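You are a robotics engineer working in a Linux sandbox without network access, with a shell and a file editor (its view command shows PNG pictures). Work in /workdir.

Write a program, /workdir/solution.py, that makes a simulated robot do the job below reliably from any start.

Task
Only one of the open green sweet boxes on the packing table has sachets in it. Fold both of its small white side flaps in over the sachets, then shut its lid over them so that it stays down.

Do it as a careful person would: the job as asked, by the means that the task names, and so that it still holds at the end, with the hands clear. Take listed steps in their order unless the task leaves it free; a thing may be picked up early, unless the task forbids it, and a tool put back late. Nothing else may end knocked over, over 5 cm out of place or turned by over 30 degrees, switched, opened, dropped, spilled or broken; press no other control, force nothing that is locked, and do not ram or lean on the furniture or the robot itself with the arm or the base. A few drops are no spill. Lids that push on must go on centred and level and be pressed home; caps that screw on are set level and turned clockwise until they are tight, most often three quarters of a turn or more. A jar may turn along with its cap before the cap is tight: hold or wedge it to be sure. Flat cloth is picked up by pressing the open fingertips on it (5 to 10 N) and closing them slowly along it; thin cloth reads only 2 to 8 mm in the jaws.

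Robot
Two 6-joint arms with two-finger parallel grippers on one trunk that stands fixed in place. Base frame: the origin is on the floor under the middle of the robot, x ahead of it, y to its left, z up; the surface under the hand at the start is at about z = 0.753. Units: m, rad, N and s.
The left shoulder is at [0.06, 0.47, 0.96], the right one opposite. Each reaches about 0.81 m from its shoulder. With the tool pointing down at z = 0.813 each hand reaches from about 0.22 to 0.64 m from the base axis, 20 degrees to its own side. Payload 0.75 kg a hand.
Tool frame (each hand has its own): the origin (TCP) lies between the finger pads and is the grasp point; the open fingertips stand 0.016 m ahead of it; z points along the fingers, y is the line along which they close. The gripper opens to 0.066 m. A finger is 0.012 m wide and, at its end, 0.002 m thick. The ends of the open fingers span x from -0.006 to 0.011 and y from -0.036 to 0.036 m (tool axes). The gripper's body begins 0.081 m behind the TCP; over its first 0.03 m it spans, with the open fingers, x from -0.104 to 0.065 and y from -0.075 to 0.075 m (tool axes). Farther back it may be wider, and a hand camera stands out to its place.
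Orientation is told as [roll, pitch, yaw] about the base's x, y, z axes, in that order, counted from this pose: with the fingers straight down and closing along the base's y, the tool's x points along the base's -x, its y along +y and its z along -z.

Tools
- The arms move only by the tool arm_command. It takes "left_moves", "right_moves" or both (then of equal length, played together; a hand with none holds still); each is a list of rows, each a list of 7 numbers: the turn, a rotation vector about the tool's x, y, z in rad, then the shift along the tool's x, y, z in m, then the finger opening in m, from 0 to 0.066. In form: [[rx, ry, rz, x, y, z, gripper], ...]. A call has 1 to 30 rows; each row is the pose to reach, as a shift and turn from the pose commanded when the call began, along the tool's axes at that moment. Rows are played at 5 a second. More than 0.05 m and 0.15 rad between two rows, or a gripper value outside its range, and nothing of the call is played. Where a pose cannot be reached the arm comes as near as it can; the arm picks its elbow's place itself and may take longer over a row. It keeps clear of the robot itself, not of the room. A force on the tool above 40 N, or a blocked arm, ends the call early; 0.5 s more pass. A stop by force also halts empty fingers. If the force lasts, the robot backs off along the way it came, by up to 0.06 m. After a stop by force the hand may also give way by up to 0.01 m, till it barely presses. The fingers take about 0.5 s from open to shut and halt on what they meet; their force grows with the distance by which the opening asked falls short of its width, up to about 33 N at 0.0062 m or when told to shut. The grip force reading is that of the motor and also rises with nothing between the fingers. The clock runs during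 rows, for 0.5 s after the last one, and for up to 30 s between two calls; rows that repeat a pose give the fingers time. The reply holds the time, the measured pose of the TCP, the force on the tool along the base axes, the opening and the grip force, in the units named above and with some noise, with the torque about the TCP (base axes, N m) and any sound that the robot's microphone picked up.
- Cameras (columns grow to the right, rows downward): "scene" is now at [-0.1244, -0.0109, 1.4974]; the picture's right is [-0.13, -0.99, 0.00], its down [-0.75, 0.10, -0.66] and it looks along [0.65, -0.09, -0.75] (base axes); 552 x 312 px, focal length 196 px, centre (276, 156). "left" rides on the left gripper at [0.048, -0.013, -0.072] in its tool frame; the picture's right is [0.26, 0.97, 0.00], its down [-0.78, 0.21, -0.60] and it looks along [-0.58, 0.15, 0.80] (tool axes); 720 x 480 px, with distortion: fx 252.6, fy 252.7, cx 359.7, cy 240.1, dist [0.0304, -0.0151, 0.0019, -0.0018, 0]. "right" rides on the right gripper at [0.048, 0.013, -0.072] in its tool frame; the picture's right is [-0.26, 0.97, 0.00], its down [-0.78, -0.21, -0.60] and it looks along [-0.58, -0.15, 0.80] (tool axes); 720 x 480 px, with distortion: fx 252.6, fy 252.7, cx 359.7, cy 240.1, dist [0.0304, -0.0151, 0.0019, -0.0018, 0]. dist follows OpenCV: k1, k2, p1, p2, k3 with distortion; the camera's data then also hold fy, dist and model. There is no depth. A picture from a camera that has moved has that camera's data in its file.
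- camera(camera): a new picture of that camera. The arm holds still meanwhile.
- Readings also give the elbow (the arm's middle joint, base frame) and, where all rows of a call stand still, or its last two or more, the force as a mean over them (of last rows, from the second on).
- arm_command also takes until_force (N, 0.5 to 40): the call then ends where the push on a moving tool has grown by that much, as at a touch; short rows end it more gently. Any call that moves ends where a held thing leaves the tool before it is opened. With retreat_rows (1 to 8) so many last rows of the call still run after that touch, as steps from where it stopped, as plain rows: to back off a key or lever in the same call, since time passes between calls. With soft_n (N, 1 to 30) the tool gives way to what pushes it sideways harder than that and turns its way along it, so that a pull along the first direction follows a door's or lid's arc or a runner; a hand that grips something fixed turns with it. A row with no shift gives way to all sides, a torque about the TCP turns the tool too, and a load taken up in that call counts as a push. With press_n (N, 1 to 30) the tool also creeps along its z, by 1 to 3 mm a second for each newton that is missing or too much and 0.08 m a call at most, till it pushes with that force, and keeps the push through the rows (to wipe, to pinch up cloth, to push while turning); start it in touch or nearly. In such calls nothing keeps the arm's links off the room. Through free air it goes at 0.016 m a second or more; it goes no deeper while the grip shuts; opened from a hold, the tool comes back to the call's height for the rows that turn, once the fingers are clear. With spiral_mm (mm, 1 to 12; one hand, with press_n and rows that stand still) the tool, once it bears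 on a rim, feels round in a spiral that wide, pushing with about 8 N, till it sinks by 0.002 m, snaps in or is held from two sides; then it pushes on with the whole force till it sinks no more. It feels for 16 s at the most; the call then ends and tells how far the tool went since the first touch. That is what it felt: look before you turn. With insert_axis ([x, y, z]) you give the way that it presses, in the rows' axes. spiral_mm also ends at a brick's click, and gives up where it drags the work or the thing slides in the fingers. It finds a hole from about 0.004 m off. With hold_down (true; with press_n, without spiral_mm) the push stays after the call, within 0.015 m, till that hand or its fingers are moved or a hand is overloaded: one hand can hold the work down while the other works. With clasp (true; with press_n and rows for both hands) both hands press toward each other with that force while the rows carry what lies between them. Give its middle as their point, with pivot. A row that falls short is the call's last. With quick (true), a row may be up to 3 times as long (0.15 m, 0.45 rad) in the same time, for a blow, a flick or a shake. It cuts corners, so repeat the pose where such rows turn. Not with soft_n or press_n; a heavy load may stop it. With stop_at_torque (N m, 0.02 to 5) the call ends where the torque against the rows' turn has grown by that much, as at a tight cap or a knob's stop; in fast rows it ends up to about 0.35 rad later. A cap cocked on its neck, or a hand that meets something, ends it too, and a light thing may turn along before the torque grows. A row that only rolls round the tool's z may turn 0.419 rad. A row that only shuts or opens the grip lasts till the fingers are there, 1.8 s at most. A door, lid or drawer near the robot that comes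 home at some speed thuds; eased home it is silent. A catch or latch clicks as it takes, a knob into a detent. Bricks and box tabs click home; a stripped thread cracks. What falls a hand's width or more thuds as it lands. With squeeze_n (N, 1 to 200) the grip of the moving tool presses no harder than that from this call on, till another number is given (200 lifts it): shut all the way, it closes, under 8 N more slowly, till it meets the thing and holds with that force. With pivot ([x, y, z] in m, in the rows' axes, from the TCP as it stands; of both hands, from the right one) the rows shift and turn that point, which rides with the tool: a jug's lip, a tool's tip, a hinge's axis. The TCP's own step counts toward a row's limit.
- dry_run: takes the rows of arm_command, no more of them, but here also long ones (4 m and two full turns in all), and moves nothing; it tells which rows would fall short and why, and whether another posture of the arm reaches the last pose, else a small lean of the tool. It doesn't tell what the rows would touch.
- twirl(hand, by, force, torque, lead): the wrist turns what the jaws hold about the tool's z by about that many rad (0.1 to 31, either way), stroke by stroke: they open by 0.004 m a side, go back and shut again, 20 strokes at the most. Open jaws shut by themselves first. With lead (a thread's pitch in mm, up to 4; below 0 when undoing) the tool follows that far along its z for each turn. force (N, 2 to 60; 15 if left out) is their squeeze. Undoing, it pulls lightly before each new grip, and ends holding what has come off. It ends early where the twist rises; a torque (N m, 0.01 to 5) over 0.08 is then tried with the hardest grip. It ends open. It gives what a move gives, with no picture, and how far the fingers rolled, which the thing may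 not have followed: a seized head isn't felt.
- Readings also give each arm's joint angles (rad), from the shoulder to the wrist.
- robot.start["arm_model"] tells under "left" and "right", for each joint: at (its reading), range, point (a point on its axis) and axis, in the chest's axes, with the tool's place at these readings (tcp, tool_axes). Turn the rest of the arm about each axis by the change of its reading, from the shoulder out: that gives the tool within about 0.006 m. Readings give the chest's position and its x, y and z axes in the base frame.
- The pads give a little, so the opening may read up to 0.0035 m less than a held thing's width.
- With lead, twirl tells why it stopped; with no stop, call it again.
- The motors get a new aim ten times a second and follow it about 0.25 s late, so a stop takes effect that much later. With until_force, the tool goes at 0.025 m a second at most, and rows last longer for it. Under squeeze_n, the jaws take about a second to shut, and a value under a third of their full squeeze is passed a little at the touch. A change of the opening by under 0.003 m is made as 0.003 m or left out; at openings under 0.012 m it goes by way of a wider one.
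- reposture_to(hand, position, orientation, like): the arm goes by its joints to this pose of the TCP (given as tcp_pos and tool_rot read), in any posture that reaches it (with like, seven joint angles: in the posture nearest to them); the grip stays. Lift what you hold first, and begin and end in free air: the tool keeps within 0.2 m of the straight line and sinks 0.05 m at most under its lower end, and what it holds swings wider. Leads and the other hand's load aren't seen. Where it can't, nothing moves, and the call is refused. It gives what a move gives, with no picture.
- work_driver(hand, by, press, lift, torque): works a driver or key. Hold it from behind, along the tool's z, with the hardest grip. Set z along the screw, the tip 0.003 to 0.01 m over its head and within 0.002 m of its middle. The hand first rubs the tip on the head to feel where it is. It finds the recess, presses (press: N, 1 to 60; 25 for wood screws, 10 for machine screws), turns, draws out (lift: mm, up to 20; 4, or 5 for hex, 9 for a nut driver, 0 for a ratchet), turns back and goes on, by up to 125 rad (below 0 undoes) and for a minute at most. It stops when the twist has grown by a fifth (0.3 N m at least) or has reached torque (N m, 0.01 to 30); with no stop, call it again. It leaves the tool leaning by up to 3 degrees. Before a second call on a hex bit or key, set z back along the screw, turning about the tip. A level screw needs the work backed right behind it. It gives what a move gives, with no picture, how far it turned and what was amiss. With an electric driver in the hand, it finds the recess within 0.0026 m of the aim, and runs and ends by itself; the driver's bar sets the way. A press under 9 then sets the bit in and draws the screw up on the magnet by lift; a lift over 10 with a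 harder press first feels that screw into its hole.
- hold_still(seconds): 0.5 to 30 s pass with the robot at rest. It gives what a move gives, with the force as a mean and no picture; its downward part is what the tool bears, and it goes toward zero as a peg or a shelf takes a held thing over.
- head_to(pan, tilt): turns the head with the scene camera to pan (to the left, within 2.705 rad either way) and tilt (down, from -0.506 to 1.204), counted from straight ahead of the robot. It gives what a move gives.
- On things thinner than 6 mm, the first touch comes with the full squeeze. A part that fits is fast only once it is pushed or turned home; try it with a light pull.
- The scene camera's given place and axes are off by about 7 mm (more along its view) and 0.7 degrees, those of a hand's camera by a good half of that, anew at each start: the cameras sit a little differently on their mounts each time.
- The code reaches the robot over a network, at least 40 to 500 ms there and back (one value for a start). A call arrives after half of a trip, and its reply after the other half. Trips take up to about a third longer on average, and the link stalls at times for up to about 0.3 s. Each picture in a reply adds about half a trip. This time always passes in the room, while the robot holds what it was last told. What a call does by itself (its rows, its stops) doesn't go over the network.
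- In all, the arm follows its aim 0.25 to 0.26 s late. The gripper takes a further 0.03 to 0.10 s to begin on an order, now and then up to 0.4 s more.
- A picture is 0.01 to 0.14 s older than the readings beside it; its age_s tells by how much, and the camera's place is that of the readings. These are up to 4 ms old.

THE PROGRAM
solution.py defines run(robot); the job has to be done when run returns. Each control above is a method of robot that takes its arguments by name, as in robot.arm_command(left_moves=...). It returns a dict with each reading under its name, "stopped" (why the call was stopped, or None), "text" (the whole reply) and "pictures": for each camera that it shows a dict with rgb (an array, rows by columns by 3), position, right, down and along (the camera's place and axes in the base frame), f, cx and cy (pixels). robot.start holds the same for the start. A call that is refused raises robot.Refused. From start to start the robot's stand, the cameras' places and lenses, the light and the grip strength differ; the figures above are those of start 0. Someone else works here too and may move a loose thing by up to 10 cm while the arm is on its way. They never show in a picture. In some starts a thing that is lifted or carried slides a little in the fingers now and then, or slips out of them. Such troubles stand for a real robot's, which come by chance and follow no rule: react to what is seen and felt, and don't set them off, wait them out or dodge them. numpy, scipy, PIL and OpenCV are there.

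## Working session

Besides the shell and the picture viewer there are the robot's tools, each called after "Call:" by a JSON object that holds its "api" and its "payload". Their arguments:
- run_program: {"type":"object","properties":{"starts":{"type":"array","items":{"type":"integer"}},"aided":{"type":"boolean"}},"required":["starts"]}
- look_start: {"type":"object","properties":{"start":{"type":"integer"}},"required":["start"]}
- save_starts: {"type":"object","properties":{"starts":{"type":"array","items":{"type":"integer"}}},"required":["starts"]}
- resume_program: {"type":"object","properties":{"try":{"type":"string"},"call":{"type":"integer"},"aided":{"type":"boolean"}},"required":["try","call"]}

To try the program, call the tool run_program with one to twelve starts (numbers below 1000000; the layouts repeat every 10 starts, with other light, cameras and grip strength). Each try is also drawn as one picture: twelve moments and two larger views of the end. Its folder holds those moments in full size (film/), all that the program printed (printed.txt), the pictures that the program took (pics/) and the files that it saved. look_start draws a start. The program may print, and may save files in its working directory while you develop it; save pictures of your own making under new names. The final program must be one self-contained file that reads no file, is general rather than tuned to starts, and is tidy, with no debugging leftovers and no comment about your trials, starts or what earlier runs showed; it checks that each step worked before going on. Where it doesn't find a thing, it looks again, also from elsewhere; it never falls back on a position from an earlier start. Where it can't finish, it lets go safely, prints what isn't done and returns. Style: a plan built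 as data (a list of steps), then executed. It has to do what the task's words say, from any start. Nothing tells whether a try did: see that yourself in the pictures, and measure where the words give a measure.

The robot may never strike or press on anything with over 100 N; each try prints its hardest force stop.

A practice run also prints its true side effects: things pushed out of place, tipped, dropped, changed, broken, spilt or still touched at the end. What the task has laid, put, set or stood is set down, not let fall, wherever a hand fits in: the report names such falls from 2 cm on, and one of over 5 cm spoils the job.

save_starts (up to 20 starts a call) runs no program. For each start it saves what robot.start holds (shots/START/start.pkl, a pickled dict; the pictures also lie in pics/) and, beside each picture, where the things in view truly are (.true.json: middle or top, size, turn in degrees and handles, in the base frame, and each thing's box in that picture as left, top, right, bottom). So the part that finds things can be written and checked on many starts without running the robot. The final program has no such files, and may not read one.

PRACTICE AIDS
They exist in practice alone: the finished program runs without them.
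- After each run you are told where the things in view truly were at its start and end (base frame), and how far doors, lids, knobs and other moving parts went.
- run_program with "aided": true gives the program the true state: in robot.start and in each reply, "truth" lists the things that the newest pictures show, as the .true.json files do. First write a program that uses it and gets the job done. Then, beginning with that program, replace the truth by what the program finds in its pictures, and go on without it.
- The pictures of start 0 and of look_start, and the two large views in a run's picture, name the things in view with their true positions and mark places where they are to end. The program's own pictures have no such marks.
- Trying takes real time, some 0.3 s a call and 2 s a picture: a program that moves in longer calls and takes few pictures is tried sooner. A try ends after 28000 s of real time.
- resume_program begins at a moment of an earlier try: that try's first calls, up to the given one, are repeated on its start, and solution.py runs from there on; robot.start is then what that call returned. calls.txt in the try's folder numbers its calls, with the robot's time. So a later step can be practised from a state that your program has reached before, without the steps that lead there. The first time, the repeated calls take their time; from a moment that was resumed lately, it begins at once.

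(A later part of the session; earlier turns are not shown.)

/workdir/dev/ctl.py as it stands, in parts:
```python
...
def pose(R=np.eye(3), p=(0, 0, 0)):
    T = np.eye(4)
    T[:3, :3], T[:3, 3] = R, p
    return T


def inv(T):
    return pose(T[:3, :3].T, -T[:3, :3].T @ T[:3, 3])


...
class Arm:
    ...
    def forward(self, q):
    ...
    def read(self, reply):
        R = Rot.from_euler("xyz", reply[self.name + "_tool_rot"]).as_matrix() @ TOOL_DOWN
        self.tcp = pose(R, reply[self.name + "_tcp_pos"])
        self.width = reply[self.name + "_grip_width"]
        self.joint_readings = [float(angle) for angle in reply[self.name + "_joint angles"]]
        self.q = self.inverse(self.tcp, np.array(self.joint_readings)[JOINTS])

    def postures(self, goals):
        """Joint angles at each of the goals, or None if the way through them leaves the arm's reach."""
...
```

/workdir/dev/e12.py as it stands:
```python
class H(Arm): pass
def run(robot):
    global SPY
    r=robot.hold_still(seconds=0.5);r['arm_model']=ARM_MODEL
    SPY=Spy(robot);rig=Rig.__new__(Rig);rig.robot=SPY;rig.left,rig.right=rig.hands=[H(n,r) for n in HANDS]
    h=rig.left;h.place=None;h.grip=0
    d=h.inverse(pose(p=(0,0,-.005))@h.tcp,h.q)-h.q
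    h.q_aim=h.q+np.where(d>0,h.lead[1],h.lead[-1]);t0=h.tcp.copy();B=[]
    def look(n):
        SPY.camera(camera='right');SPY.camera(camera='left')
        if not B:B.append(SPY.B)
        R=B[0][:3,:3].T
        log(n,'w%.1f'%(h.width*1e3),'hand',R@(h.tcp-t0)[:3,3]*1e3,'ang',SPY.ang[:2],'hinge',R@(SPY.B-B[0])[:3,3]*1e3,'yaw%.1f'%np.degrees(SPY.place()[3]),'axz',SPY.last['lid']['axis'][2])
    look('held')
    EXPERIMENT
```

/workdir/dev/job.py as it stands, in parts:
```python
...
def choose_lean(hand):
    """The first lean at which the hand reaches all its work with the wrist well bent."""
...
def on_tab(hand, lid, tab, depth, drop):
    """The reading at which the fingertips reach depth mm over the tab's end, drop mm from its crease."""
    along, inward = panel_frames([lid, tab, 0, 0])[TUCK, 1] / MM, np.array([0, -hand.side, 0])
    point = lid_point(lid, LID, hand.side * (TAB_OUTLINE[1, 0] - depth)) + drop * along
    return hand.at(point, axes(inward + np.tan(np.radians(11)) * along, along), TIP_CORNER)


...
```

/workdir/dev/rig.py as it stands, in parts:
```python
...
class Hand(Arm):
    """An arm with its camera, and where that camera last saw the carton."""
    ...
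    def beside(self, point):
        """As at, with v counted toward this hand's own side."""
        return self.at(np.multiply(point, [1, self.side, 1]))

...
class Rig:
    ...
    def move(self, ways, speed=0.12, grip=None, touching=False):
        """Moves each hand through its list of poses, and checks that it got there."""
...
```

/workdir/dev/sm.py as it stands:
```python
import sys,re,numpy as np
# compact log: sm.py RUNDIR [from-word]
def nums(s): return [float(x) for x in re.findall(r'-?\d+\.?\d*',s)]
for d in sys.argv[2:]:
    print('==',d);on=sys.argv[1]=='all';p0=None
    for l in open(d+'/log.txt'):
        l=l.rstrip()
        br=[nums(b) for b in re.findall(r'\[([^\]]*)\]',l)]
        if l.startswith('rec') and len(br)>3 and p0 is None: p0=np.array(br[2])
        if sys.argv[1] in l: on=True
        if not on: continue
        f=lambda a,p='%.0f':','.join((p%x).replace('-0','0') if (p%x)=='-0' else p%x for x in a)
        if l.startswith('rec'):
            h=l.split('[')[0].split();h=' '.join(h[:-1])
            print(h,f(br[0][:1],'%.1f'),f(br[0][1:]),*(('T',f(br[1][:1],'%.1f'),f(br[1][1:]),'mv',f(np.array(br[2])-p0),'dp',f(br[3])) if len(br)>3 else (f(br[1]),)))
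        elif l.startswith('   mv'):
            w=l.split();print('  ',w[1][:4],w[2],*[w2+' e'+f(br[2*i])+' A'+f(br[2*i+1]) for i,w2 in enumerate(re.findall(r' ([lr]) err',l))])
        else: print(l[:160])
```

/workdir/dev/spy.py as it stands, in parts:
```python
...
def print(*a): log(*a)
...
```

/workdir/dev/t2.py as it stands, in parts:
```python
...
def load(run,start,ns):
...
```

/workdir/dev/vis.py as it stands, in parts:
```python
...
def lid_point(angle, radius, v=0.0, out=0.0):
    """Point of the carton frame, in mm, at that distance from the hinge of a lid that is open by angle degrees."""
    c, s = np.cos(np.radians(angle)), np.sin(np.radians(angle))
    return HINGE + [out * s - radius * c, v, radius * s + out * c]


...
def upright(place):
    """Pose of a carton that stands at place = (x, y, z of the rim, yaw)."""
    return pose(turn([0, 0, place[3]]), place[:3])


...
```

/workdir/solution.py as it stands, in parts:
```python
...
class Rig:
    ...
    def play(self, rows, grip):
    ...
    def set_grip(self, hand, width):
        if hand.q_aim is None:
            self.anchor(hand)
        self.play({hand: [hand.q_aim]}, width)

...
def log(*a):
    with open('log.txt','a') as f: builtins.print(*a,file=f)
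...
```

Call:
{"api": "resume_program", "payload": {"try": "018_start13", "call": 34, "aided": true}}

```text
start 13: the program ran to its end; ended at 94 s after 18 calls; force stops 0; side effects: box flap l is still touched; picture: runs/019_start13/film.png
truly, at the start (base frame, m): left packed box left dust flap middle [0.43, 0.055, 0.822], turned to 60.0 degrees (shut 0.0, open 150.0); left packed box right dust flap middle [0.404, -0.074, 0.822], turned to 60.0 degrees (shut 0.0, open 150.0); left packed box lid middle [0.465, -0.019, 0.866], turned to 88.0 degrees (shut 0.0, open 115.0); left packed box tuck flap middle [0.457, -0.018, 0.925], turned to 62.1 degrees (shut 10.0, open 80.0); right packed box left dust flap middle [0.452, -0.163, 0.811], turned to -0.0 degrees (shut 0.0, open 150.0); right packed box tuck flap middle [0.425, -0.238, 0.802], turned to 10.0 degrees (shut 10.0, open 80.0); right packed box lid middle [0.473, -0.219, 0.812], turned to -0.0 degrees (shut 0.0, open 115.0); packed sweet box middle [0.414, -0.009, 0.778], turned -101.0 degrees; sweet sachet middle [0.416, -0.01, 0.768], turned -11.0 degrees; sweet sachet middle [0.416, -0.01, 0.762], turned -11.0 degrees; sweet sachet middle [0.416, 0.0, 0.756], turned -11.0 degrees; packed sweet box middle [0.472, -0.219, 0.778], turned -68.0 degrees; sweet sachet middle [0.415, 0.01, 0.75], turned -11.0 degrees; tuck flap middle [0.412, 0.355, 0.752], turned to -0.0 degrees (shut 0.0, open 90.0); tuck flap middle [0.464, 0.305, 0.746], turned to -0.3 degrees (shut 0.0, open 90.0); tuck flap middle [0.465, 0.309, 0.747], turned to -0.3 degrees (shut 0.0, open 90.0)
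truly, at the end (base frame, m): left packed box right dust flap middle [0.4, -0.05, 0.811], turned to -0.0 degrees (shut 0.0, open 150.0); left packed box lid middle [0.412, 0.008, 0.819], turned to 6.9 degrees (shut 0.0, open 115.0); left packed box tuck flap middle [0.362, 0.02, 0.815], turned to 5.2 degrees (shut 10.0, open 80.0); packed sweet box middle [0.411, 0.008, 0.778], turned -103.0 degrees; right packed box left dust flap middle [0.452, -0.163, 0.811], turned to -0.0 degrees (shut 0.0, open 150.0); right packed box tuck flap middle [0.425, -0.238, 0.802], turned to 10.0 degrees (shut 10.0, open 80.0); right packed box lid middle [0.473, -0.219, 0.812], turned to -0.0 degrees (shut 0.0, open 115.0); packed sweet box middle [0.472, -0.219, 0.778], turned -68.0 degrees; tuck flap middle [0.464, 0.305, 0.746], turned to -0.3 degrees (shut 0.0, open 90.0); tuck flap middle [0.465, 0.309, 0.747], turned to -0.3 degrees (shut 0.0, open 90.0); tuck flap middle [0.412, 0.355, 0.752], turned to -0.0 degrees (shut 0.0, open 90.0); tuck flap middle [0.427, 0.354, 0.749], turned to 0.0 degrees (shut 0.0, open 90.0); lid panel middle [0.465, 0.36, 0.748], turned to 0.8 degrees (shut 0.0, open 90.0); sweet sachet middle [0.633, -0.009, 0.748], turned -84.0 degrees; upper dust flap middle [0.354, 0.388, 0.748], turned to 0.3 degrees (shut 0.0, open 90.0); lid panel middle [0.438, 0.399, 0.754], turned to 0.4 degrees (shut 0.0, open 90.0)
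truly, parts that move: left packed box left dust flap turns from 0 (shut) to 150 (open) degrees: 60 at the start, -0 to 60 on the way, -0 at the end; left packed box right dust flap turns from 0 (shut) to 150 (open) degrees: 60 at the start, -0 to 60 on the way, -0 at the end; left packed box lid turns from 0 (shut) to 115 (open) degrees: 88 at the start, 6.9 to 88 on the way, 6.9 at the end; left packed box tuck flap turns from 10 (shut) to 80 (open) degrees: 62.1 at the start, 3.3 to 62.1 on the way, 5.2 at the end; right packed box left dust flap turns from 0 (shut) to 150 (open) degrees: -0 at the start, -0 to -0 on the way, -0 at the end; right packed box tuck flap turns from 10 (shut) to 80 (open) degrees: 10 at the start, 10 to 10 on the way, 10 at the end; right packed box lid turns from 0 (shut) to 115 (open) degrees: -0 at the start, -0 to -0 on the way, -0 at the end; tuck flap turns from 0 (shut) to 90 (open) degrees: -0 at the start, -0 to -0 on the way, -0 at the end
```

```bash
cd /workdir; cat runs/019_start13/log.txt; cat dev/rm.py; python3 dev/rm.py 019_start13 3 3 290 210 450 340 1 3 5 7 9 11
```

```text
held w0.3 hand [0. 0. 0.] ang [ 7.1 -5.5] hinge [0. 0. 0.] yaw-10.4 axz 0.0
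open w12.2 hand [ 0.  -0.1  0.1] ang [ 7.2 -4.9] hinge [ 1.5 -0.6  0. ] yaw-11.0 axz 0.0
1 w12.2 hand [-4.9  3.3  0.4] ang [ 7.1 -4.9] hinge [-3.3  3.3  0. ] yaw-11.0 axz 0.0
2 w11.9 hand [-4.4  6.2 -0.1] ang [ 7.1 -4.9] hinge [-2.5  5.1  0. ] yaw-12.1 axz 0.0
3 w12.2 hand [-3.  10.2  0.1] ang [ 7.  -4.9] hinge [-3.3  7.6  0. ] yaw-12.8 axz 0.0
4 w12.2 hand [-6.6 15.4  0.1] ang [ 7.  -4.8] hinge [-7.5 12.4  0. ] yaw-13.3 axz 0.0
import sys,cv2,numpy as np,glob,pickle
# rm.py run cols k x0 y0 x1 y1 recs...
d=glob.glob(f'/workdir/runs/{sys.argv[1]}*')[0];cols=int(sys.argv[2]);k=float(sys.argv[3]);x0,y0,x1,y1=map(int,sys.argv[4:8]);ims=[]
for n in sys.argv[8:]:
    r=pickle.load(open(d+'/rec_%03d.pkl'%int(n),'rb'))[1];im=np.asarray(list(r['pictures'].values())[0]['rgb'],np.uint8)[y0:y1,x0:x1,::-1]
    im=cv2.resize(im,(int((x1-x0)*k),int((y1-y0)*k)),interpolation=cv2.INTER_CUBIC if k>1 else cv2.INTER_AREA);cv2.putText(im,n,(4,im.shape[0]-6),0,0.5,(0,255,255),1);ims.append(im)
while len(ims)%cols: ims.append(ims[0]*0)
cv2.imwrite('/workdir/v.png',np.vstack([np.hstack(ims[i:i+cols]) for i in range(0,len(ims),cols)]))
```

View /workdir/v.png

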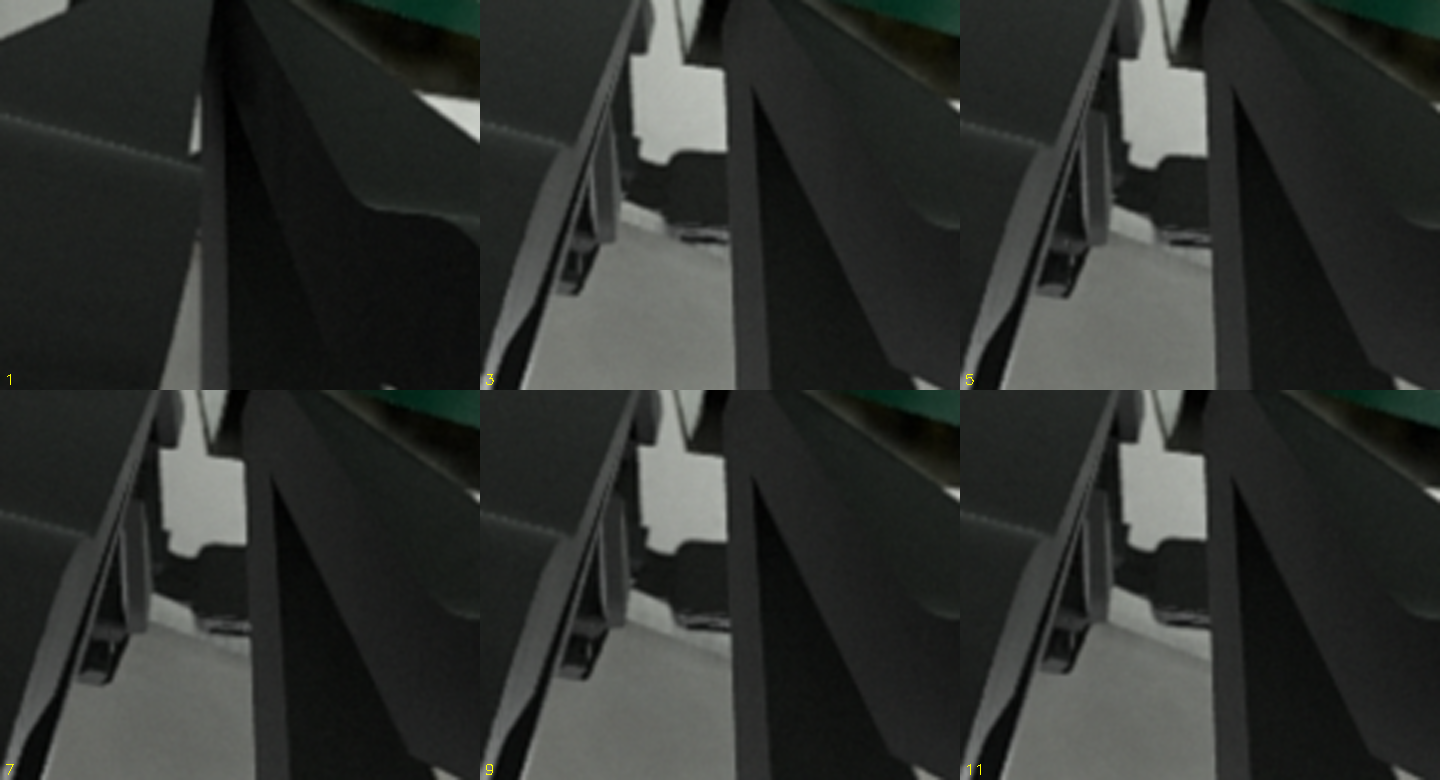

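```bash
cd /workdir; cat > /tmp/j.py <<'E'
import pickle,sys
exec(''.join(open(f'/workdir/dev/{n}.py').read() for n in ('ctl','vis','rig','job')))
np.set_printoptions(precision=2,suppress=True,linewidth=200)
st=pickle.load(open('/workdir/runs/014_start9/start.pkl','rb'))
h=Hand('left',st)
for pl in ((.414,-.009,-11),(.337,-.059,-21),(.385,.06,-8),(.442,-.021,-21)):
    h.place=np.array([pl[0],pl[1],0.812,np.radians(pl[2])])
    q=h.postures([on_tab(h,*s,5) for s in [(47,45,-70),(32,52,-40),(8,-5,6)]])[-1]
    T,J=h.forward(q);R=upright(h.place)[:3,:3];Ji=np.linalg.inv(J)[:,:3]@R
    print(pl,'q',q);print(' back',Ji[:,1],' up',Ji[:,2]);print(' dz/dq',J[2],'du/dq',(R.T@J[:3])[0])
E
python3 /tmp/j.py; grep -h "mv tuck_tab" runs/01[568]*/log.txt | awk -F'[][]' '{split($4,a," "); if (a[2]>98 && a[2]<106 && a[3]<30) print $2,"|",$4}' | paste - - 
```

```text
(0.414, -0.009, -11) q [ 0.51  0.81  1.8   1.74  1.25 -2.56]
 back [-2.32 -0.51  1.39 -1.78  1.3  -0.7 ]  up [-0.   -2.82  1.05 -0.58 -0.3   1.85]
 dz/dq [-0.   -0.47 -0.21  0.09  0.17 -0.  ] du/dq [-0.32 -0.13 -0.28  0.16 -0.1   0.  ]
(0.337, -0.059, -21) q [ 0.66  0.82  1.77  1.71  1.26 -2.54]
 back [-2.3  -0.49  1.3  -1.76  1.3  -0.67]  up [-0.   -2.79  1.04 -0.55 -0.24  1.82]
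 dz/dq [-0.   -0.47 -0.21  0.1   0.17 -0.  ] du/dq [-0.32 -0.13 -0.28  0.16 -0.11  0.  ]
(0.385, 0.06, -8) q [ 0.39  0.72  2.09  1.74  1.31 -2.75]
 back [-2.84 -0.29  0.98 -2.54  1.04 -0.55]  up [-0.   -3.25  1.1  -0.57 -0.36  2.2 ]
 dz/dq [-0.   -0.39 -0.15  0.06  0.18 -0.  ] du/dq [-0.28 -0.13 -0.31  0.18 -0.07  0.  ]
(0.442, -0.021, -21) q [ 0.46  0.96  1.42  1.5   1.37 -2.32]
 back [-2.05 -0.23  0.54 -1.41  1.38 -0.42]  up [ 0.   -2.53  1.11 -0.28  0.1   1.44]
 dz/dq [-0.   -0.5  -0.22  0.13  0.14 -0.  ] du/dq [-0.24 -0.13 -0.26  0.14 -0.14  0.  ]
 0.8  0.3 -0.8 | -51.2 102.8  19.8	1.2 0.5 0.5 | -49.8 103.5  17.4
-1.3 -0.5 -3.8 | -48.5 103.   16.9	 0.5 -0.9 -0.1 | -51.4 101.6  18. 
-0.6  0.8 -2.2 | -52.9 103.5  17.7	 0.4  0.2 -0.2 | -46.7 102.7  22.2
-1.7 -0.4 -2.1 | -52.  101.3  19.5	2.3 0.2 2.2 | -49.8 102.1  21.1
 1.2  0.5 -0.8 | -47.7 102.1  20.8	 1.4  0.5 -0.7 | -48.6 102.5  19.2
-1.7 -0.1 -1.4 | -49.7 102.8  21.5	 0.3  0.2 -0.9 | -51.8 103.6  16.2
-1.3  0.8 -3.  | -53.3 102.8  17.7	-0.4 -1.  -0.2 | -52.4 101.7  16.4
-0.4 -0.3  0.6 | -50.7 101.5  22.8	1.4 0.9 1.6 | -50.6 102.9  21.8
 0.4  0.4 -0.7 | -47.7 102.3  21.5	-0.1 -1.1  0.4 | -48.7 100.8  22.3
0.7 0.4 2.4 | -50.1 102.9  21. 	 1.2 -0.6 -0.2 | -48.4 100.9  20.3
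```

```bash
cd /workdir; cat > dev/mkx.py <<'E'
import sys
s=open('/workdir/dev/e12.py').read().replace('EXPERIMENT',sys.stdin.read().strip())
open('/workdir/solution.py','w').write(''.join(open(f'/workdir/dev/{n}.py').read() for n in('ctl','vis','rig','job','spy'))+s)
E
python3 dev/mkx.py <<'E'
    rig.set_grip(h,0.012);look('open')
    z=h.tcp[2,3];n=0
    for k in range(40):
        rig.play({h:[h.q_aim+np.array([0,-0.015 if k==0 else -0.002,0,0,0,0])]},None)
        if h.tcp[2,3]>z+0.0005:
            z=h.tcp[2,3];look(k);n+=1
            log(np.round((h.q_aim-h.q)*1e3))
        if n==7:break
E
```

```text
(no output)
```

Call:
{"api": "resume_program", "payload": {"try": "018_start13", "call": 34, "aided": true}}

```text
start 13: the program ran to its end; ended at 114 s after 43 calls; force stops 0; side effects: box lid is still touched; picture: runs/020_start13/film.png
truly, at the start (base frame, m): left packed box left dust flap middle [0.43, 0.055, 0.822], turned to 60.0 degrees (shut 0.0, open 150.0); left packed box right dust flap middle [0.404, -0.074, 0.822], turned to 60.0 degrees (shut 0.0, open 150.0); left packed box lid middle [0.465, -0.019, 0.866], turned to 88.0 degrees (shut 0.0, open 115.0); left packed box tuck flap middle [0.457, -0.018, 0.925], turned to 62.1 degrees (shut 10.0, open 80.0); right packed box left dust flap middle [0.452, -0.163, 0.811], turned to -0.0 degrees (shut 0.0, open 150.0); right packed box tuck flap middle [0.425, -0.238, 0.802], turned to 10.0 degrees (shut 10.0, open 80.0); right packed box lid middle [0.473, -0.219, 0.812], turned to -0.0 degrees (shut 0.0, open 115.0); packed sweet box middle [0.414, -0.009, 0.778], turned -101.0 degrees; sweet sachet middle [0.416, -0.01, 0.768], turned -11.0 degrees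; sweet sachet middle [0.416, -0.01, 0.762], turned -11.0 degrees; sweet sachet middle [0.416, 0.0, 0.756], turned -11.0 degrees; packed sweet box middle [0.472, -0.219, 0.778], turned -68.0 degrees; sweet sachet middle [0.415, 0.01, 0.75], turned -11.0 degrees; tuck flap middle [0.412, 0.355, 0.752], turned to -0.0 degrees (shut 0.0, open 90.0); tuck flap middle [0.464, 0.305, 0.746], turned to -0.3 degrees (shut 0.0, open 90.0); tuck flap middle [0.465, 0.309, 0.747], turned to -0.3 degrees (shut 0.0, open 90.0)
truly, at the end (base frame, m): left packed box right dust flap middle [0.409, -0.066, 0.811], turned to -0.0 degrees (shut 0.0, open 150.0); left packed box lid middle [0.42, -0.008, 0.823], turned to 7.3 degrees (shut 0.0, open 115.0); left packed box tuck flap middle [0.369, 0.003, 0.82], turned to 5.0 degrees (shut 10.0, open 80.0); packed sweet box middle [0.419, -0.006, 0.782], turned -103.0 degrees; right packed box left dust flap middle [0.452, -0.163, 0.811], turned to -0.0 degrees (shut 0.0, open 150.0); right packed box tuck flap middle [0.425, -0.238, 0.802], turned to 10.0 degrees (shut 10.0, open 80.0); right packed box lid middle [0.473, -0.219, 0.812], turned to -0.0 degrees (shut 0.0, open 115.0); packed sweet box middle [0.472, -0.219, 0.778], turned -68.0 degrees; tuck flap middle [0.464, 0.305, 0.746], turned to -0.3 degrees (shut 0.0, open 90.0); tuck flap middle [0.465, 0.309, 0.747], turned to -0.3 degrees (shut 0.0, open 90.0); sweet sachet middle [0.633, -0.009, 0.748], turned -84.0 degrees; tuck flap middle [0.412, 0.355, 0.752], turned to -0.0 degrees (shut 0.0, open 90.0); lid panel middle [0.465, 0.36, 0.748], turned to 0.8 degrees (shut 0.0, open 90.0); sweet sachet middle [0.647, -0.063, 0.766], turned -64.0 degrees; sweet sachet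 middle [0.657, -0.067, 0.772], turned -70.0 degrees; upper dust flap middle [0.354, 0.388, 0.748], turned to 0.3 degrees (shut 0.0, open 90.0)
truly, parts that move: left packed box left dust flap turns from 0 (shut) to 150 (open) degrees: 60 at the start, 60 to 60 on the way, 60 at the end; left packed box right dust flap turns from 0 (shut) to 150 (open) degrees: 60 at the start, -0 to 60 on the way, -0 at the end; left packed box lid turns from 0 (shut) to 115 (open) degrees: 88 at the start, 7.1 to 88 on the way, 7.3 at the end; left packed box tuck flap turns from 10 (shut) to 80 (open) degrees: 62.1 at the start, 4.5 to 62.1 on the way, 5 at the end; right packed box left dust flap turns from 0 (shut) to 150 (open) degrees: -0 at the start, -0 to -0 on the way, -0 at the end; right packed box tuck flap turns from 10 (shut) to 80 (open) degrees: 10 at the start, 10 to 10 on the way, 10 at the end; right packed box lid turns from 0 (shut) to 115 (open) degrees: -0 at the start, -0 to -0 on the way, -0 at the end; tuck flap turns from 0 (shut) to 90 (open) degrees: -0 at the start, -0 to -0 on the way, -0 at the end
```

```bash
cd /workdir; cat runs/020_start13/log.txt; python3 dev/rm.py 020_start13 3 2 270 110 470 260 1 3 5 7 9 11 13 15 17
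```

```text
held w0.3 hand [0. 0. 0.] ang [ 7.1 -5.5] hinge [0. 0. 0.] yaw-10.4 axz 0.0
open w12.2 hand [ 0.  -0.1  0.1] ang [ 7.2 -4.9] hinge [ 1.5 -0.5  0. ] yaw-11.0 axz 0.0
14 w12.2 hand [ 0.6 -0.1  1. ] ang [ 7.2 -4.9] hinge [ 2.5 -0.7  0.5] yaw-11.5 axz 0.01
[ -3. -42. -20.  -1.   5.   8.]
15 w12.2 hand [ 0.9 -0.   2.1] ang [ 7.2 -4.9] hinge [ 2.5 -0.7  0.5] yaw-11.5 axz 0.01
[ -3. -41. -19.   1.   5.   7.]
16 w12.2 hand [ 1.2 -0.5  3.1] ang [ 7.2 -4.9] hinge [ 2.5 -0.7  1. ] yaw-11.5 axz 0.02
[ -3. -42. -19.  -1.   4.   5.]
18 w12.2 hand [ 1.6 -0.5  5.1] ang [ 7.3 -4.9] hinge [ 2.9 -1.1  2.8] yaw-12.1 axz 0.03
[ -3. -40. -20.  -1.   6.   7.]
20 w12.2 hand [ 2.2 -0.7  6.4] ang [ 7.3 -4.9] hinge [ 3.1 -2.1  3.8] yaw-12.1 axz 0.05
[ -3. -42. -19.  -1.   4.   5.]
21 w12.2 hand [ 2.5 -0.8  7.5] ang [ 7.3 -4.9] hinge [ 3.1 -2.1  3.8] yaw-12.1 axz 0.05
[ -3. -42. -17.   2.   4.   4.]
22 w12.2 hand [ 2.5 -0.9  8.1] ang [ 7.3 -4.9] hinge [ 3.1 -1.4  3.8] yaw-12.8 axz 0.06
[ -3. -42. -18.   2.   5.   4.]
```

View /workdir/v.png

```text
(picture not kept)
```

```bash
cd /workdir
python3 - <<'E' > /tmp/x.txt
import pickle,numpy as np
f=pickle.load(open('/workdir/runs/018_start13/fit_013_4.pkl','rb'))
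print(f'''    h.q_aim[1]+=0.007
    g=rig.right;g.__class__=Hand;g.side=-1;g.error=np.array({f[4].round(3).tolist()});g.place=np.array({f[5].round(5).tolist()});choose_lean(g)
    rig.set_grip(h,0.012);look('open')
    rig.move({{g:[g.beside(lid_point(8,2,20,35))]}},grip=0)
    rig.move({{g:[g.beside(lid_point(8,2,0,8)),g.beside(lid_point(8,2,0,-7))]}},0.03,touching=True);look('press')
    log(SPY.rd['right_contact_force'])
    _move(rig,{{h:[h.tcp@pose(p=(-0.003,0,-0.04))]}},0.03);look('out')
    rig.move({{g:[g.beside(lid_point(8,2,20,35))]}});look('up')''')
E
python3 dev/mkx.py < /tmp/x.txt; python3 dev/sm.py "lower the" runs/017_start1 | sed '/done: tuck/,$d' | grep "^rec.* r " | cut -c1-100
```

```text
rec11 r d4 e0.85 17.0 -4,0,-1 T 17.0 -7,0,0 mv 0,3,0,2 dp 2,-2,0,0
rec12 r d4 e0.87 9.4 -2,0,-1 T 9.2 -8,0,0 mv -1,3,2,1 dp 2,-1,-1,0
rec13 r d4 e0.87 7.9 -3,0,-1 T 7.8 -8,0,0 mv -2,2,1,1 dp 2,0,0,0
rec14 r d4 e0.86 7.7 -2,0,-1 T 7.7 -5,0,0 mv -3,10,0,-3 dp 2,-3,1,2
```

Call:
{"api": "resume_program", "payload": {"try": "018_start13", "call": 34, "aided": true}}

```text
start 13: the program ran to its end; ended at 98 s after 17 calls; force stops 0; side effects: none; picture: runs/021_start13/film.png
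truly, at the start (base frame, m): left packed box left dust flap middle [0.43, 0.055, 0.822], turned to 60.0 degrees (shut 0.0, open 150.0); left packed box right dust flap middle [0.404, -0.074, 0.822], turned to 60.0 degrees (shut 0.0, open 150.0); left packed box lid middle [0.465, -0.019, 0.866], turned to 88.0 degrees (shut 0.0, open 115.0); left packed box tuck flap middle [0.457, -0.018, 0.925], turned to 62.1 degrees (shut 10.0, open 80.0); right packed box left dust flap middle [0.452, -0.163, 0.811], turned to -0.0 degrees (shut 0.0, open 150.0); right packed box tuck flap middle [0.425, -0.238, 0.802], turned to 10.0 degrees (shut 10.0, open 80.0); right packed box lid middle [0.473, -0.219, 0.812], turned to -0.0 degrees (shut 0.0, open 115.0); packed sweet box middle [0.414, -0.009, 0.778], turned -101.0 degrees; sweet sachet middle [0.416, -0.01, 0.768], turned -11.0 degrees; sweet sachet middle [0.416, -0.01, 0.762], turned -11.0 degrees; sweet sachet middle [0.416, 0.0, 0.756], turned -11.0 degrees; packed sweet box middle [0.472, -0.219, 0.778], turned -68.0 degrees; sweet sachet middle [0.415, 0.01, 0.75], turned -11.0 degrees; tuck flap middle [0.412, 0.355, 0.752], turned to -0.0 degrees (shut 0.0, open 90.0); tuck flap middle [0.464, 0.305, 0.746], turned to -0.3 degrees (shut 0.0, open 90.0); tuck flap middle [0.465, 0.309, 0.747], turned to -0.3 degrees (shut 0.0, open 90.0)
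truly, at the end (base frame, m): left packed box right dust flap middle [0.406, -0.068, 0.811], turned to -0.0 degrees (shut 0.0, open 150.0); left packed box lid middle [0.416, -0.009, 0.812], turned to -0.0 degrees (shut 0.0, open 115.0); packed sweet box middle [0.415, -0.009, 0.778], turned -102.0 degrees; right packed box left dust flap middle [0.452, -0.163, 0.811], turned to -0.0 degrees (shut 0.0, open 150.0); right packed box lid middle [0.473, -0.219, 0.812], turned to -0.0 degrees (shut 0.0, open 115.0); packed sweet box middle [0.472, -0.219, 0.778], turned -68.0 degrees; sweet sachet middle [0.633, -0.009, 0.748], turned -84.0 degrees; sweet sachet middle [0.647, -0.063, 0.766], turned -64.0 degrees; sweet sachet middle [0.657, -0.067, 0.772], turned -70.0 degrees; sweet sachet middle [0.656, -0.086, 0.761], turned -135.0 degrees; tuck flap middle [0.464, 0.305, 0.746], turned to -0.3 degrees (shut 0.0, open 90.0); tuck flap middle [0.465, 0.309, 0.747], turned to -0.3 degrees (shut 0.0, open 90.0); sweet sachet middle [0.651, -0.101, 0.748], turned 102.0 degrees; sweet sachet middle [0.661, -0.069, 0.754], turned -119.0 degrees; sweet sachet middle [0.636, -0.153, 0.754], turned -48.0 degrees; tuck flap middle [0.412, 0.355, 0.752], turned to -0.0 degrees (shut 0.0, open 90.0)
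truly, parts that move: left packed box left dust flap turns from 0 (shut) to 150 (open) degrees: 60 at the start, 60 to 60 on the way, 60 at the end; left packed box right dust flap turns from 0 (shut) to 150 (open) degrees: 60 at the start, -0 to 60 on the way, -0 at the end; left packed box lid turns from 0 (shut) to 115 (open) degrees: 88 at the start, -0 to 88 on the way, -0 at the end; left packed box tuck flap turns from 10 (shut) to 80 (open) degrees: 62.1 at the start, 4.5 to 62.1 on the way, 10 at the end; right packed box left dust flap turns from 0 (shut) to 150 (open) degrees: -0 at the start, -0 to -0 on the way, -0 at the end; right packed box tuck flap turns from 10 (shut) to 80 (open) degrees: 10 at the start, 10 to 10 on the way, 10 at the end; right packed box lid turns from 0 (shut) to 115 (open) degrees: -0 at the start, -0 to -0 on the way, -0 at the end; tuck flap turns from 0 (shut) to 90 (open) degrees: -0 at the start, -0 to -0 on the way, -0 at the end
```

```bash
cd /workdir; cat $(ls -d runs/*_start13 | tail -1)/log.txt
```

```text
held w0.3 hand [0. 0. 0.] ang [ 7.1 -5.5] hinge [0. 0. 0.] yaw-10.4 axz 0.0
open w12.2 hand [ 0.  -0.1  0.1] ang [ 7.1 -4.9] hinge [ 2.  -0.8  0. ] yaw-11.5 axz 0.0
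   mv run t88 r err [ 0.4 -0.1 -1.2] A [ 62.3 -20.3  35.8] q5 0.62
   mv run t91 r err [1.9 1.3 8.3] A [58.1  1.3  3.9] q5 0.55
press w12.2 hand [ 0.   0.  -0.1] ang [ 7.  -4.9] hinge [ 1.5 -0.5  0. ] yaw-11.0 axz 0.0
[-1.2, -3.7, 12.2]
     arm_command ['heard: thud, thud'] None
out w12.2 hand [-3.3 37.9  8.7] ang [-0.  0.] hinge [0.8 0.4 0. ] yaw-11.0 axz 0.0
   mv run t97 r err [-1.6 -1.  -8.9] A [ 60.3 -21.4  28. ] q5 0.61
up w12.2 hand [-3.3 38.2  8.7] ang [-0.  0.] hinge [-0.4 -4.3  0. ] yaw-11.5 axz 0.0
```

```bash
cd /workdir && cat mk.sh && wc -l dev/*.py && cat dev/job.py
```

```text
cd /workdir; cat dev/{ctl,vis,rig,job,spy}.py > solution.py; python3 -m py_compile solution.py
   141 dev/ctl.py
    93 dev/ctl_old.py
    30 dev/dbg.py
    25 dev/e1.py
    19 dev/e10.py
    23 dev/e11.py
    15 dev/e12.py
    32 dev/e2.py
    15 dev/e3.py
    23 dev/e4.py
    13 dev/e5.py
    16 dev/e6.py
    13 dev/e7.py
    31 dev/e8.py
    17 dev/e9.py
    63 dev/fing.py
    20 dev/geo.py
   948 dev/good_016.py
    36 dev/inj.py
   241 dev/job.py
    20 dev/kin.py
     3 dev/mkx.py
    14 dev/mont.py
    17 dev/reach.py
    17 dev/rect.py
   119 dev/rig.py
   143 dev/rig_old.py
     8 dev/rm.py
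    18 dev/sm.py
    61 dev/spy.py
    23 dev/t1.py
    55 dev/t2.py
     6 dev/t3.py
    11 dev/t4.py
    10 dev/t5.py
    28 dev/t6.py
    18 dev/tips.py
   410 dev/vis.py
   279 dev/vis_old.py
    92 dev/xlib.py
    53 dev/xr.py
    14 dev/zoom.py
  3233 total


# Fingertip places in the carton's frame, in mm, with v counted toward each hand's own side.
HIGH_LOOK, LOOK, FLAP_LOOK = (-25, 150, 155), (-45, 115, 85), (-10, 92, 62)
# The tool's tilt below the level and its lean toward the hinge, in degrees, in order of preference.
LEANS = ((55, 4), (55, -8), (48, 4), (48, 14), (61, -12), (40, 14), (40, 26))
# Angles of lid and tab, in degrees, through which the pinched tab is folded and brought over the opening.
TAB_FOLD = ((30, 38), (16, -5))
# How far the fingertips reach over the tab's end and keep from its crease, in mm, for each attempt.
PINCHES = ((5.5, 4.5), (7, 7.5), (7.5, 5.5))
LID_PINCH, LID_ENTERED, LID_LOWEST, LID_SHUT, FLAP_SHUT = 32, 7.9, 5, 3, 12
STRADDLE, RELEASE = 0.016, 0.012


def flap_point(angle, radius):
    return 0, HALF_WIDTH - radius * np.cos(np.radians(angle)), radius * np.sin(np.radians(angle))


def choose_lean(hand):
    """The first lean at which the hand reaches all its work with the wrist well bent."""
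    points = [HIGH_LOOK, LOOK, flap_point(0, 20)]
    if hand.name == "right":
        points += [lid_point(110, 112, 110), lid_point(105, 90, 5), lid_point(0, 90, 5)]

    def merit(R):
        hand.lean = R
        postures = hand.postures([hand.beside(point) for point in points])
        return -1 if postures is None else min(0.28, postures[:, WRIST].min(), postures[:, ELBOW].min() - 0.25)

    options = [axes([np.tan(ahead), -hand.side * np.cos(tilt), -np.sin(tilt)], [-1, 0, 0]) for tilt, ahead in np.radians(LEANS)]
    hand.lean = max(options, key=merit)


def both(rig, *points):
    return {hand: [hand.beside(point) for point in points] for hand in rig.hands}


def survey(rig):
    """Place and angles of the box with the sachets, as the head camera shows it, or None."""
    view = rig.view("scene")
    lids = [rig.angles[LID_HINGE]] + ([] if rig.place is None else [OPEN_CARTON[LID_HINGE], LID_PINCH, 0])
    found = []
    for lid in lids:
        angles = np.r_[lid, rig.angles[1:]]
        for score, place in search_table(view, angles):
            filled = lid < 60 or sachet_score(view, inv(view.pose) @ upright(place), angles) > 0.1
            same = rig.place is None or np.linalg.norm(place[:2] - rig.place[:2]) < 0.15
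            if score > 0.4 and filled and same:
                found.append((score, place, angles))
        if found and lid > 60 and found[0][0] > 0.65:
            break
    return max(found, key=lambda item: item[0])[1:] if found else None


def locate(rig, attempt=0):
    """Finds the box with the head camera, from other angles if need be, and confirms it from both hands."""
    found = survey(rig)
    for pan in (0.0, 0.4, -0.4):
        if found is None:
            rig.move({hand: [pose(TOOL_DOWN, (0.3, 0.3 * hand.side, TABLE_HEIGHT + 0.3))] for hand in rig.hands}, grip=OPEN)
            rig.call("head_to", pan=pan, tilt=0.9)
            found = survey(rig)
    if found is None:
        raise Trouble("the box with sachets isn't in view")
    rig.place, rig.angles = found
    for hand in rig.hands:
        hand.place = rig.place
        choose_lean(hand)
    rig.move(both(rig, HIGH_LOOK), grip=OPEN)
    sachets = max(rig.sight(hand, range(4), (FAR, 2 * FAR)).sachets for hand in rig.hands)
    if rig.angles[LID_HINGE] > 60 and sachets < 0.2:
        rig.place = None
        raise Trouble("that box is empty")
    for hand in rig.hands:
        choose_lean(hand)
    rig.located = True


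def fold_flaps(rig, attempt):
    """Strokes both flaps in from outside at once, so that the light box isn't pushed to one side."""
    if rig.angles[LID_HINGE] < 75:
        raise Trouble("the lid hangs over the flaps")
    rig.move(both(rig, FLAP_LOOK), grip=OPEN)
    for hand in rig.hands:
        rig.sight(hand)
    strokes = {}
    for hand, angle in zip(rig.hands, rig.angles[LEFT_HINGE:]):
        spiral = [*np.linspace((max(angle, 60) + 35, 36), (65, 15.5), 4), (16, 18), (-6 - 5 * attempt, 19.5)]
        strokes[hand] = [hand.beside(flap_point(*stage)) for stage in spiral]
    rig.move({hand: [pose(p=(0, 0, 0.02)) @ stroke[0]] for hand, stroke in strokes.items()}, grip=0)
    rig.move(strokes, 0.03, touching=True)
    rig.move(both(rig, (-5, 75, 55)))
    rig.move(both(rig, LOOK), grip=OPEN)
    rig.angles[LEFT_HINGE:] = 0
    for hand in rig.hands:
        rig.sight(hand, (LEFT_HINGE, RIGHT_HINGE))


def push_lid(rig, angle):
    """The right fingertips go round behind the lid, swing it down to that angle and lift off."""
    hand, lid = rig.right, rig.angles[LID_HINGE]
    rig.move({hand: [hand.beside(lid_point(lid + 22, 115, 115))]}, grip=0)
    rig.move({hand: [hand.beside(lid_point(lid + 22, 112, 40)), hand.beside(lid_point(lid + 15, 90, 5))]})
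    arc = np.linspace(lid + 10, angle, int(abs(lid + 10 - angle) / 8) + 2)
    rig.move({hand: [hand.beside(lid_point(a, 90, 5)) for a in arc]}, 0.05 if angle > 10 else 0.01, touching=True)
    rig.angles[LID_HINGE] = max(angle, 0)
    rig.move({hand: [hand.beside(lid_point(angle + 15, 92, 10)), hand.beside(lid_point(angle + 28, 112, 100))]})
    rig.move({hand: [hand.beside(LOOK)]}, grip=OPEN)


def lower_lid(rig, attempt):
    push_lid(rig, LID_PINCH + 3)
    rig.sight(rig.right, (LID_HINGE,))


def on_tab(hand, lid, tab, depth, drop):
    """The reading at which the fingertips reach depth mm over the tab's end, drop mm from its crease."""
    along, inward = panel_frames([lid, tab, 0, 0])[TUCK, 1] / MM, np.array([0, -hand.side, 0])
    point = lid_point(lid, LID, hand.side * (TAB_OUTLINE[1, 0] - depth)) + drop * along
    return hand.at(point, axes(inward + np.tan(np.radians(11)) * along, along), TIP_CORNER)


def pinch_tab(rig, depth, drop):
    """Slides the left fingers over the tab's end, looking twice on the way, and shuts them."""
    hand, lid, tab = rig.left, rig.angles[LID_HINGE], OPEN_CARTON[TAB_HINGE]
    rig.move({hand: [on_tab(hand, lid + 15, tab - 7, -70, drop), on_tab(hand, lid, tab, -40, drop)]}, grip=OPEN)
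    lid = rig.sight(hand).angles[LID_HINGE]
    rig.move({hand: [on_tab(hand, lid, tab, -16, drop)], rig.right: [rig.right.beside(LOOK)]}, 0.06)
    lid = rig.sight(hand).angles[LID_HINGE]
    rig.move({hand: [on_tab(hand, lid, tab, -8, drop)]}, 0.02, grip=STRADDLE)
    pinch = on_tab(hand, lid, tab, depth, drop)
    for _ in range(3):
        rig.move({hand: [pinch]}, 0.02)
        if (np.abs((inv(pinch) @ hand.tcp)[:3, 3]) < [0.001, 0.003, 0.001]).all():
            break
    rig.set_grip(hand, 0)


def guide_tab(rig, pinch, way):
    """Folds the pinched tab square and lowers it into the box, while the right camera watches; way gathers the poses."""
    level = rig.right.at(HINGE)[2, 3]

    def follow(lid, tab, expected, unsure):
        way.append(on_tab(rig.left, lid, tab, *pinch))
        rig.move({rig.left: way[-1:]}, 0.015, touching=expected <= LID_ENTERED)
        rig.angles[:2] = expected, tab
        rig.sight(rig.right, unsure)
        if rig.right.at(HINGE)[2, 3] > level + 0.014:
            raise Trouble("the box tips with the tab")
        if (rig.angles[:2] > [expected + 7, tab + 35]).any():
            raise Trouble("the tab doesn't follow the fingers")

    for lid, tab in TAB_FOLD:
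        follow(lid, tab, lid, (LID_HINGE, TAB_HINGE))
    for _ in range(2):
        if rig.angles[LID_HINGE] > LID_ENTERED + 0.5:
            lid = max(LID_LOWEST, lid + LID_ENTERED - rig.angles[LID_HINGE])
            follow(lid, tab, LID_ENTERED, ())


def tuck_tab(rig, attempt):
    """Sets the springy tab in behind the front wall; if that goes wrong, the hand retraces its way before it lets go."""
    hand, lid, (depth, drop) = rig.left, rig.angles[LID_HINGE], PINCHES[attempt]
    stages = [(lid + 15, 45, -70), (lid, 52, -40), (lid, 52, depth), (LID_LOWEST - 1, -6, depth), (LID_LOWEST - 1, -6, -45)]
    postures = hand.postures([on_tab(hand, *stage, drop) for stage in stages])
    if not 12 < lid < 50 or postures is None or postures[:, ELBOW].min() < 0.5:
        return
    pinch_tab(rig, depth, drop)
    way = [hand.tcp]
    try:
        guide_tab(rig, (depth, drop), way)
    except Trouble:
        rig.move({hand: way[-2::-1]}, 0.015, touching=True)
        rig.angles[:2] = lid, OPEN_CARTON[TAB_HINGE]
        raise
    rig.set_grip(hand, RELEASE)
    rig.move({hand: [hand.tcp @ pose(p=(-0.003, 0, -0.04))]}, 0.03)
    rig.move({hand: [hand.beside(LOOK)]}, grip=OPEN)
    rig.sight(rig.right, (LID_HINGE, TAB_HINGE))


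def press_lid(rig, attempt):
    """Presses the lid home, gives it time to spring back, and measures it from both sides."""
    push_lid(rig, -0.5 - attempt)
    rig.move(both(rig, LOOK), grip=OPEN)
    rig.call("hold_still", seconds=2)
    rig.angles = np.mean([rig.sight(hand, (LID_HINGE, TAB_HINGE)).angles for hand in rig.hands], 0)


def withdraw(rig):
    """Lets go, backs each hand out along its fingers and raises it clear of the box."""
    for hand in rig.hands:
        if hand.grip < OPEN:
            with suppress(Trouble):
                rig.set_grip(hand, max(hand.grip, RELEASE))
            with suppress(Trouble):
                rig.move({hand: [pose(p=(0, 0, 0.004)) @ hand.tcp @ pose(p=(0, 0, -0.05))]}, 0.04, touching=True)
            hand.q_aim = None
        if hand.lean is not None:
            with suppress(Trouble):
                rig.move({hand: [hand.beside(HIGH_LOOK)]})


Step = namedtuple("Step", "name action done tries needed")
PLAN = [
    Step("find the open box with the sachets", locate, lambda rig: rig.located, 3, True),
    Step("fold both side flaps in", fold_flaps, lambda rig: rig.angles[LEFT_HINGE:].max() < FLAP_SHUT, 4, True),
    Step("lower the lid part way", lower_lid, lambda rig: rig.angles[LID_HINGE] < 50, 3, False),
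    Step("tuck the lid's tab in", tuck_tab, lambda rig: (rig.angles[:2] < [10.5, 20]).all(), 3, False),
    Step("press the lid shut", press_lid, lambda rig: rig.angles[LID_HINGE] < LID_SHUT, 4, True),
]


def perform(rig, step):
    """Tries a step till the cameras show it done; after trouble, the box is first looked for anew."""
    for attempt in range(step.tries):
        try:
            if not rig.located:
                locate(rig)
            if not step.done(rig):
                step.action(rig, attempt)
            if step.done(rig):
                return True
        except Trouble as trouble:
            print(f"{step.name}: {trouble}")
            rig.located = False
            withdraw(rig)
    return False


def run(robot):
    rig = Rig(robot)
    for number, step in enumerate(PLAN):
        if perform(rig, step):
            print(f"done: {step.name}")
        elif step.needed:
            print("not done: " + "; ".join(rest.name for rest in PLAN[number:]))
            break
        else:
            print(f"not done: {step.name}")
    withdraw(rig)
```

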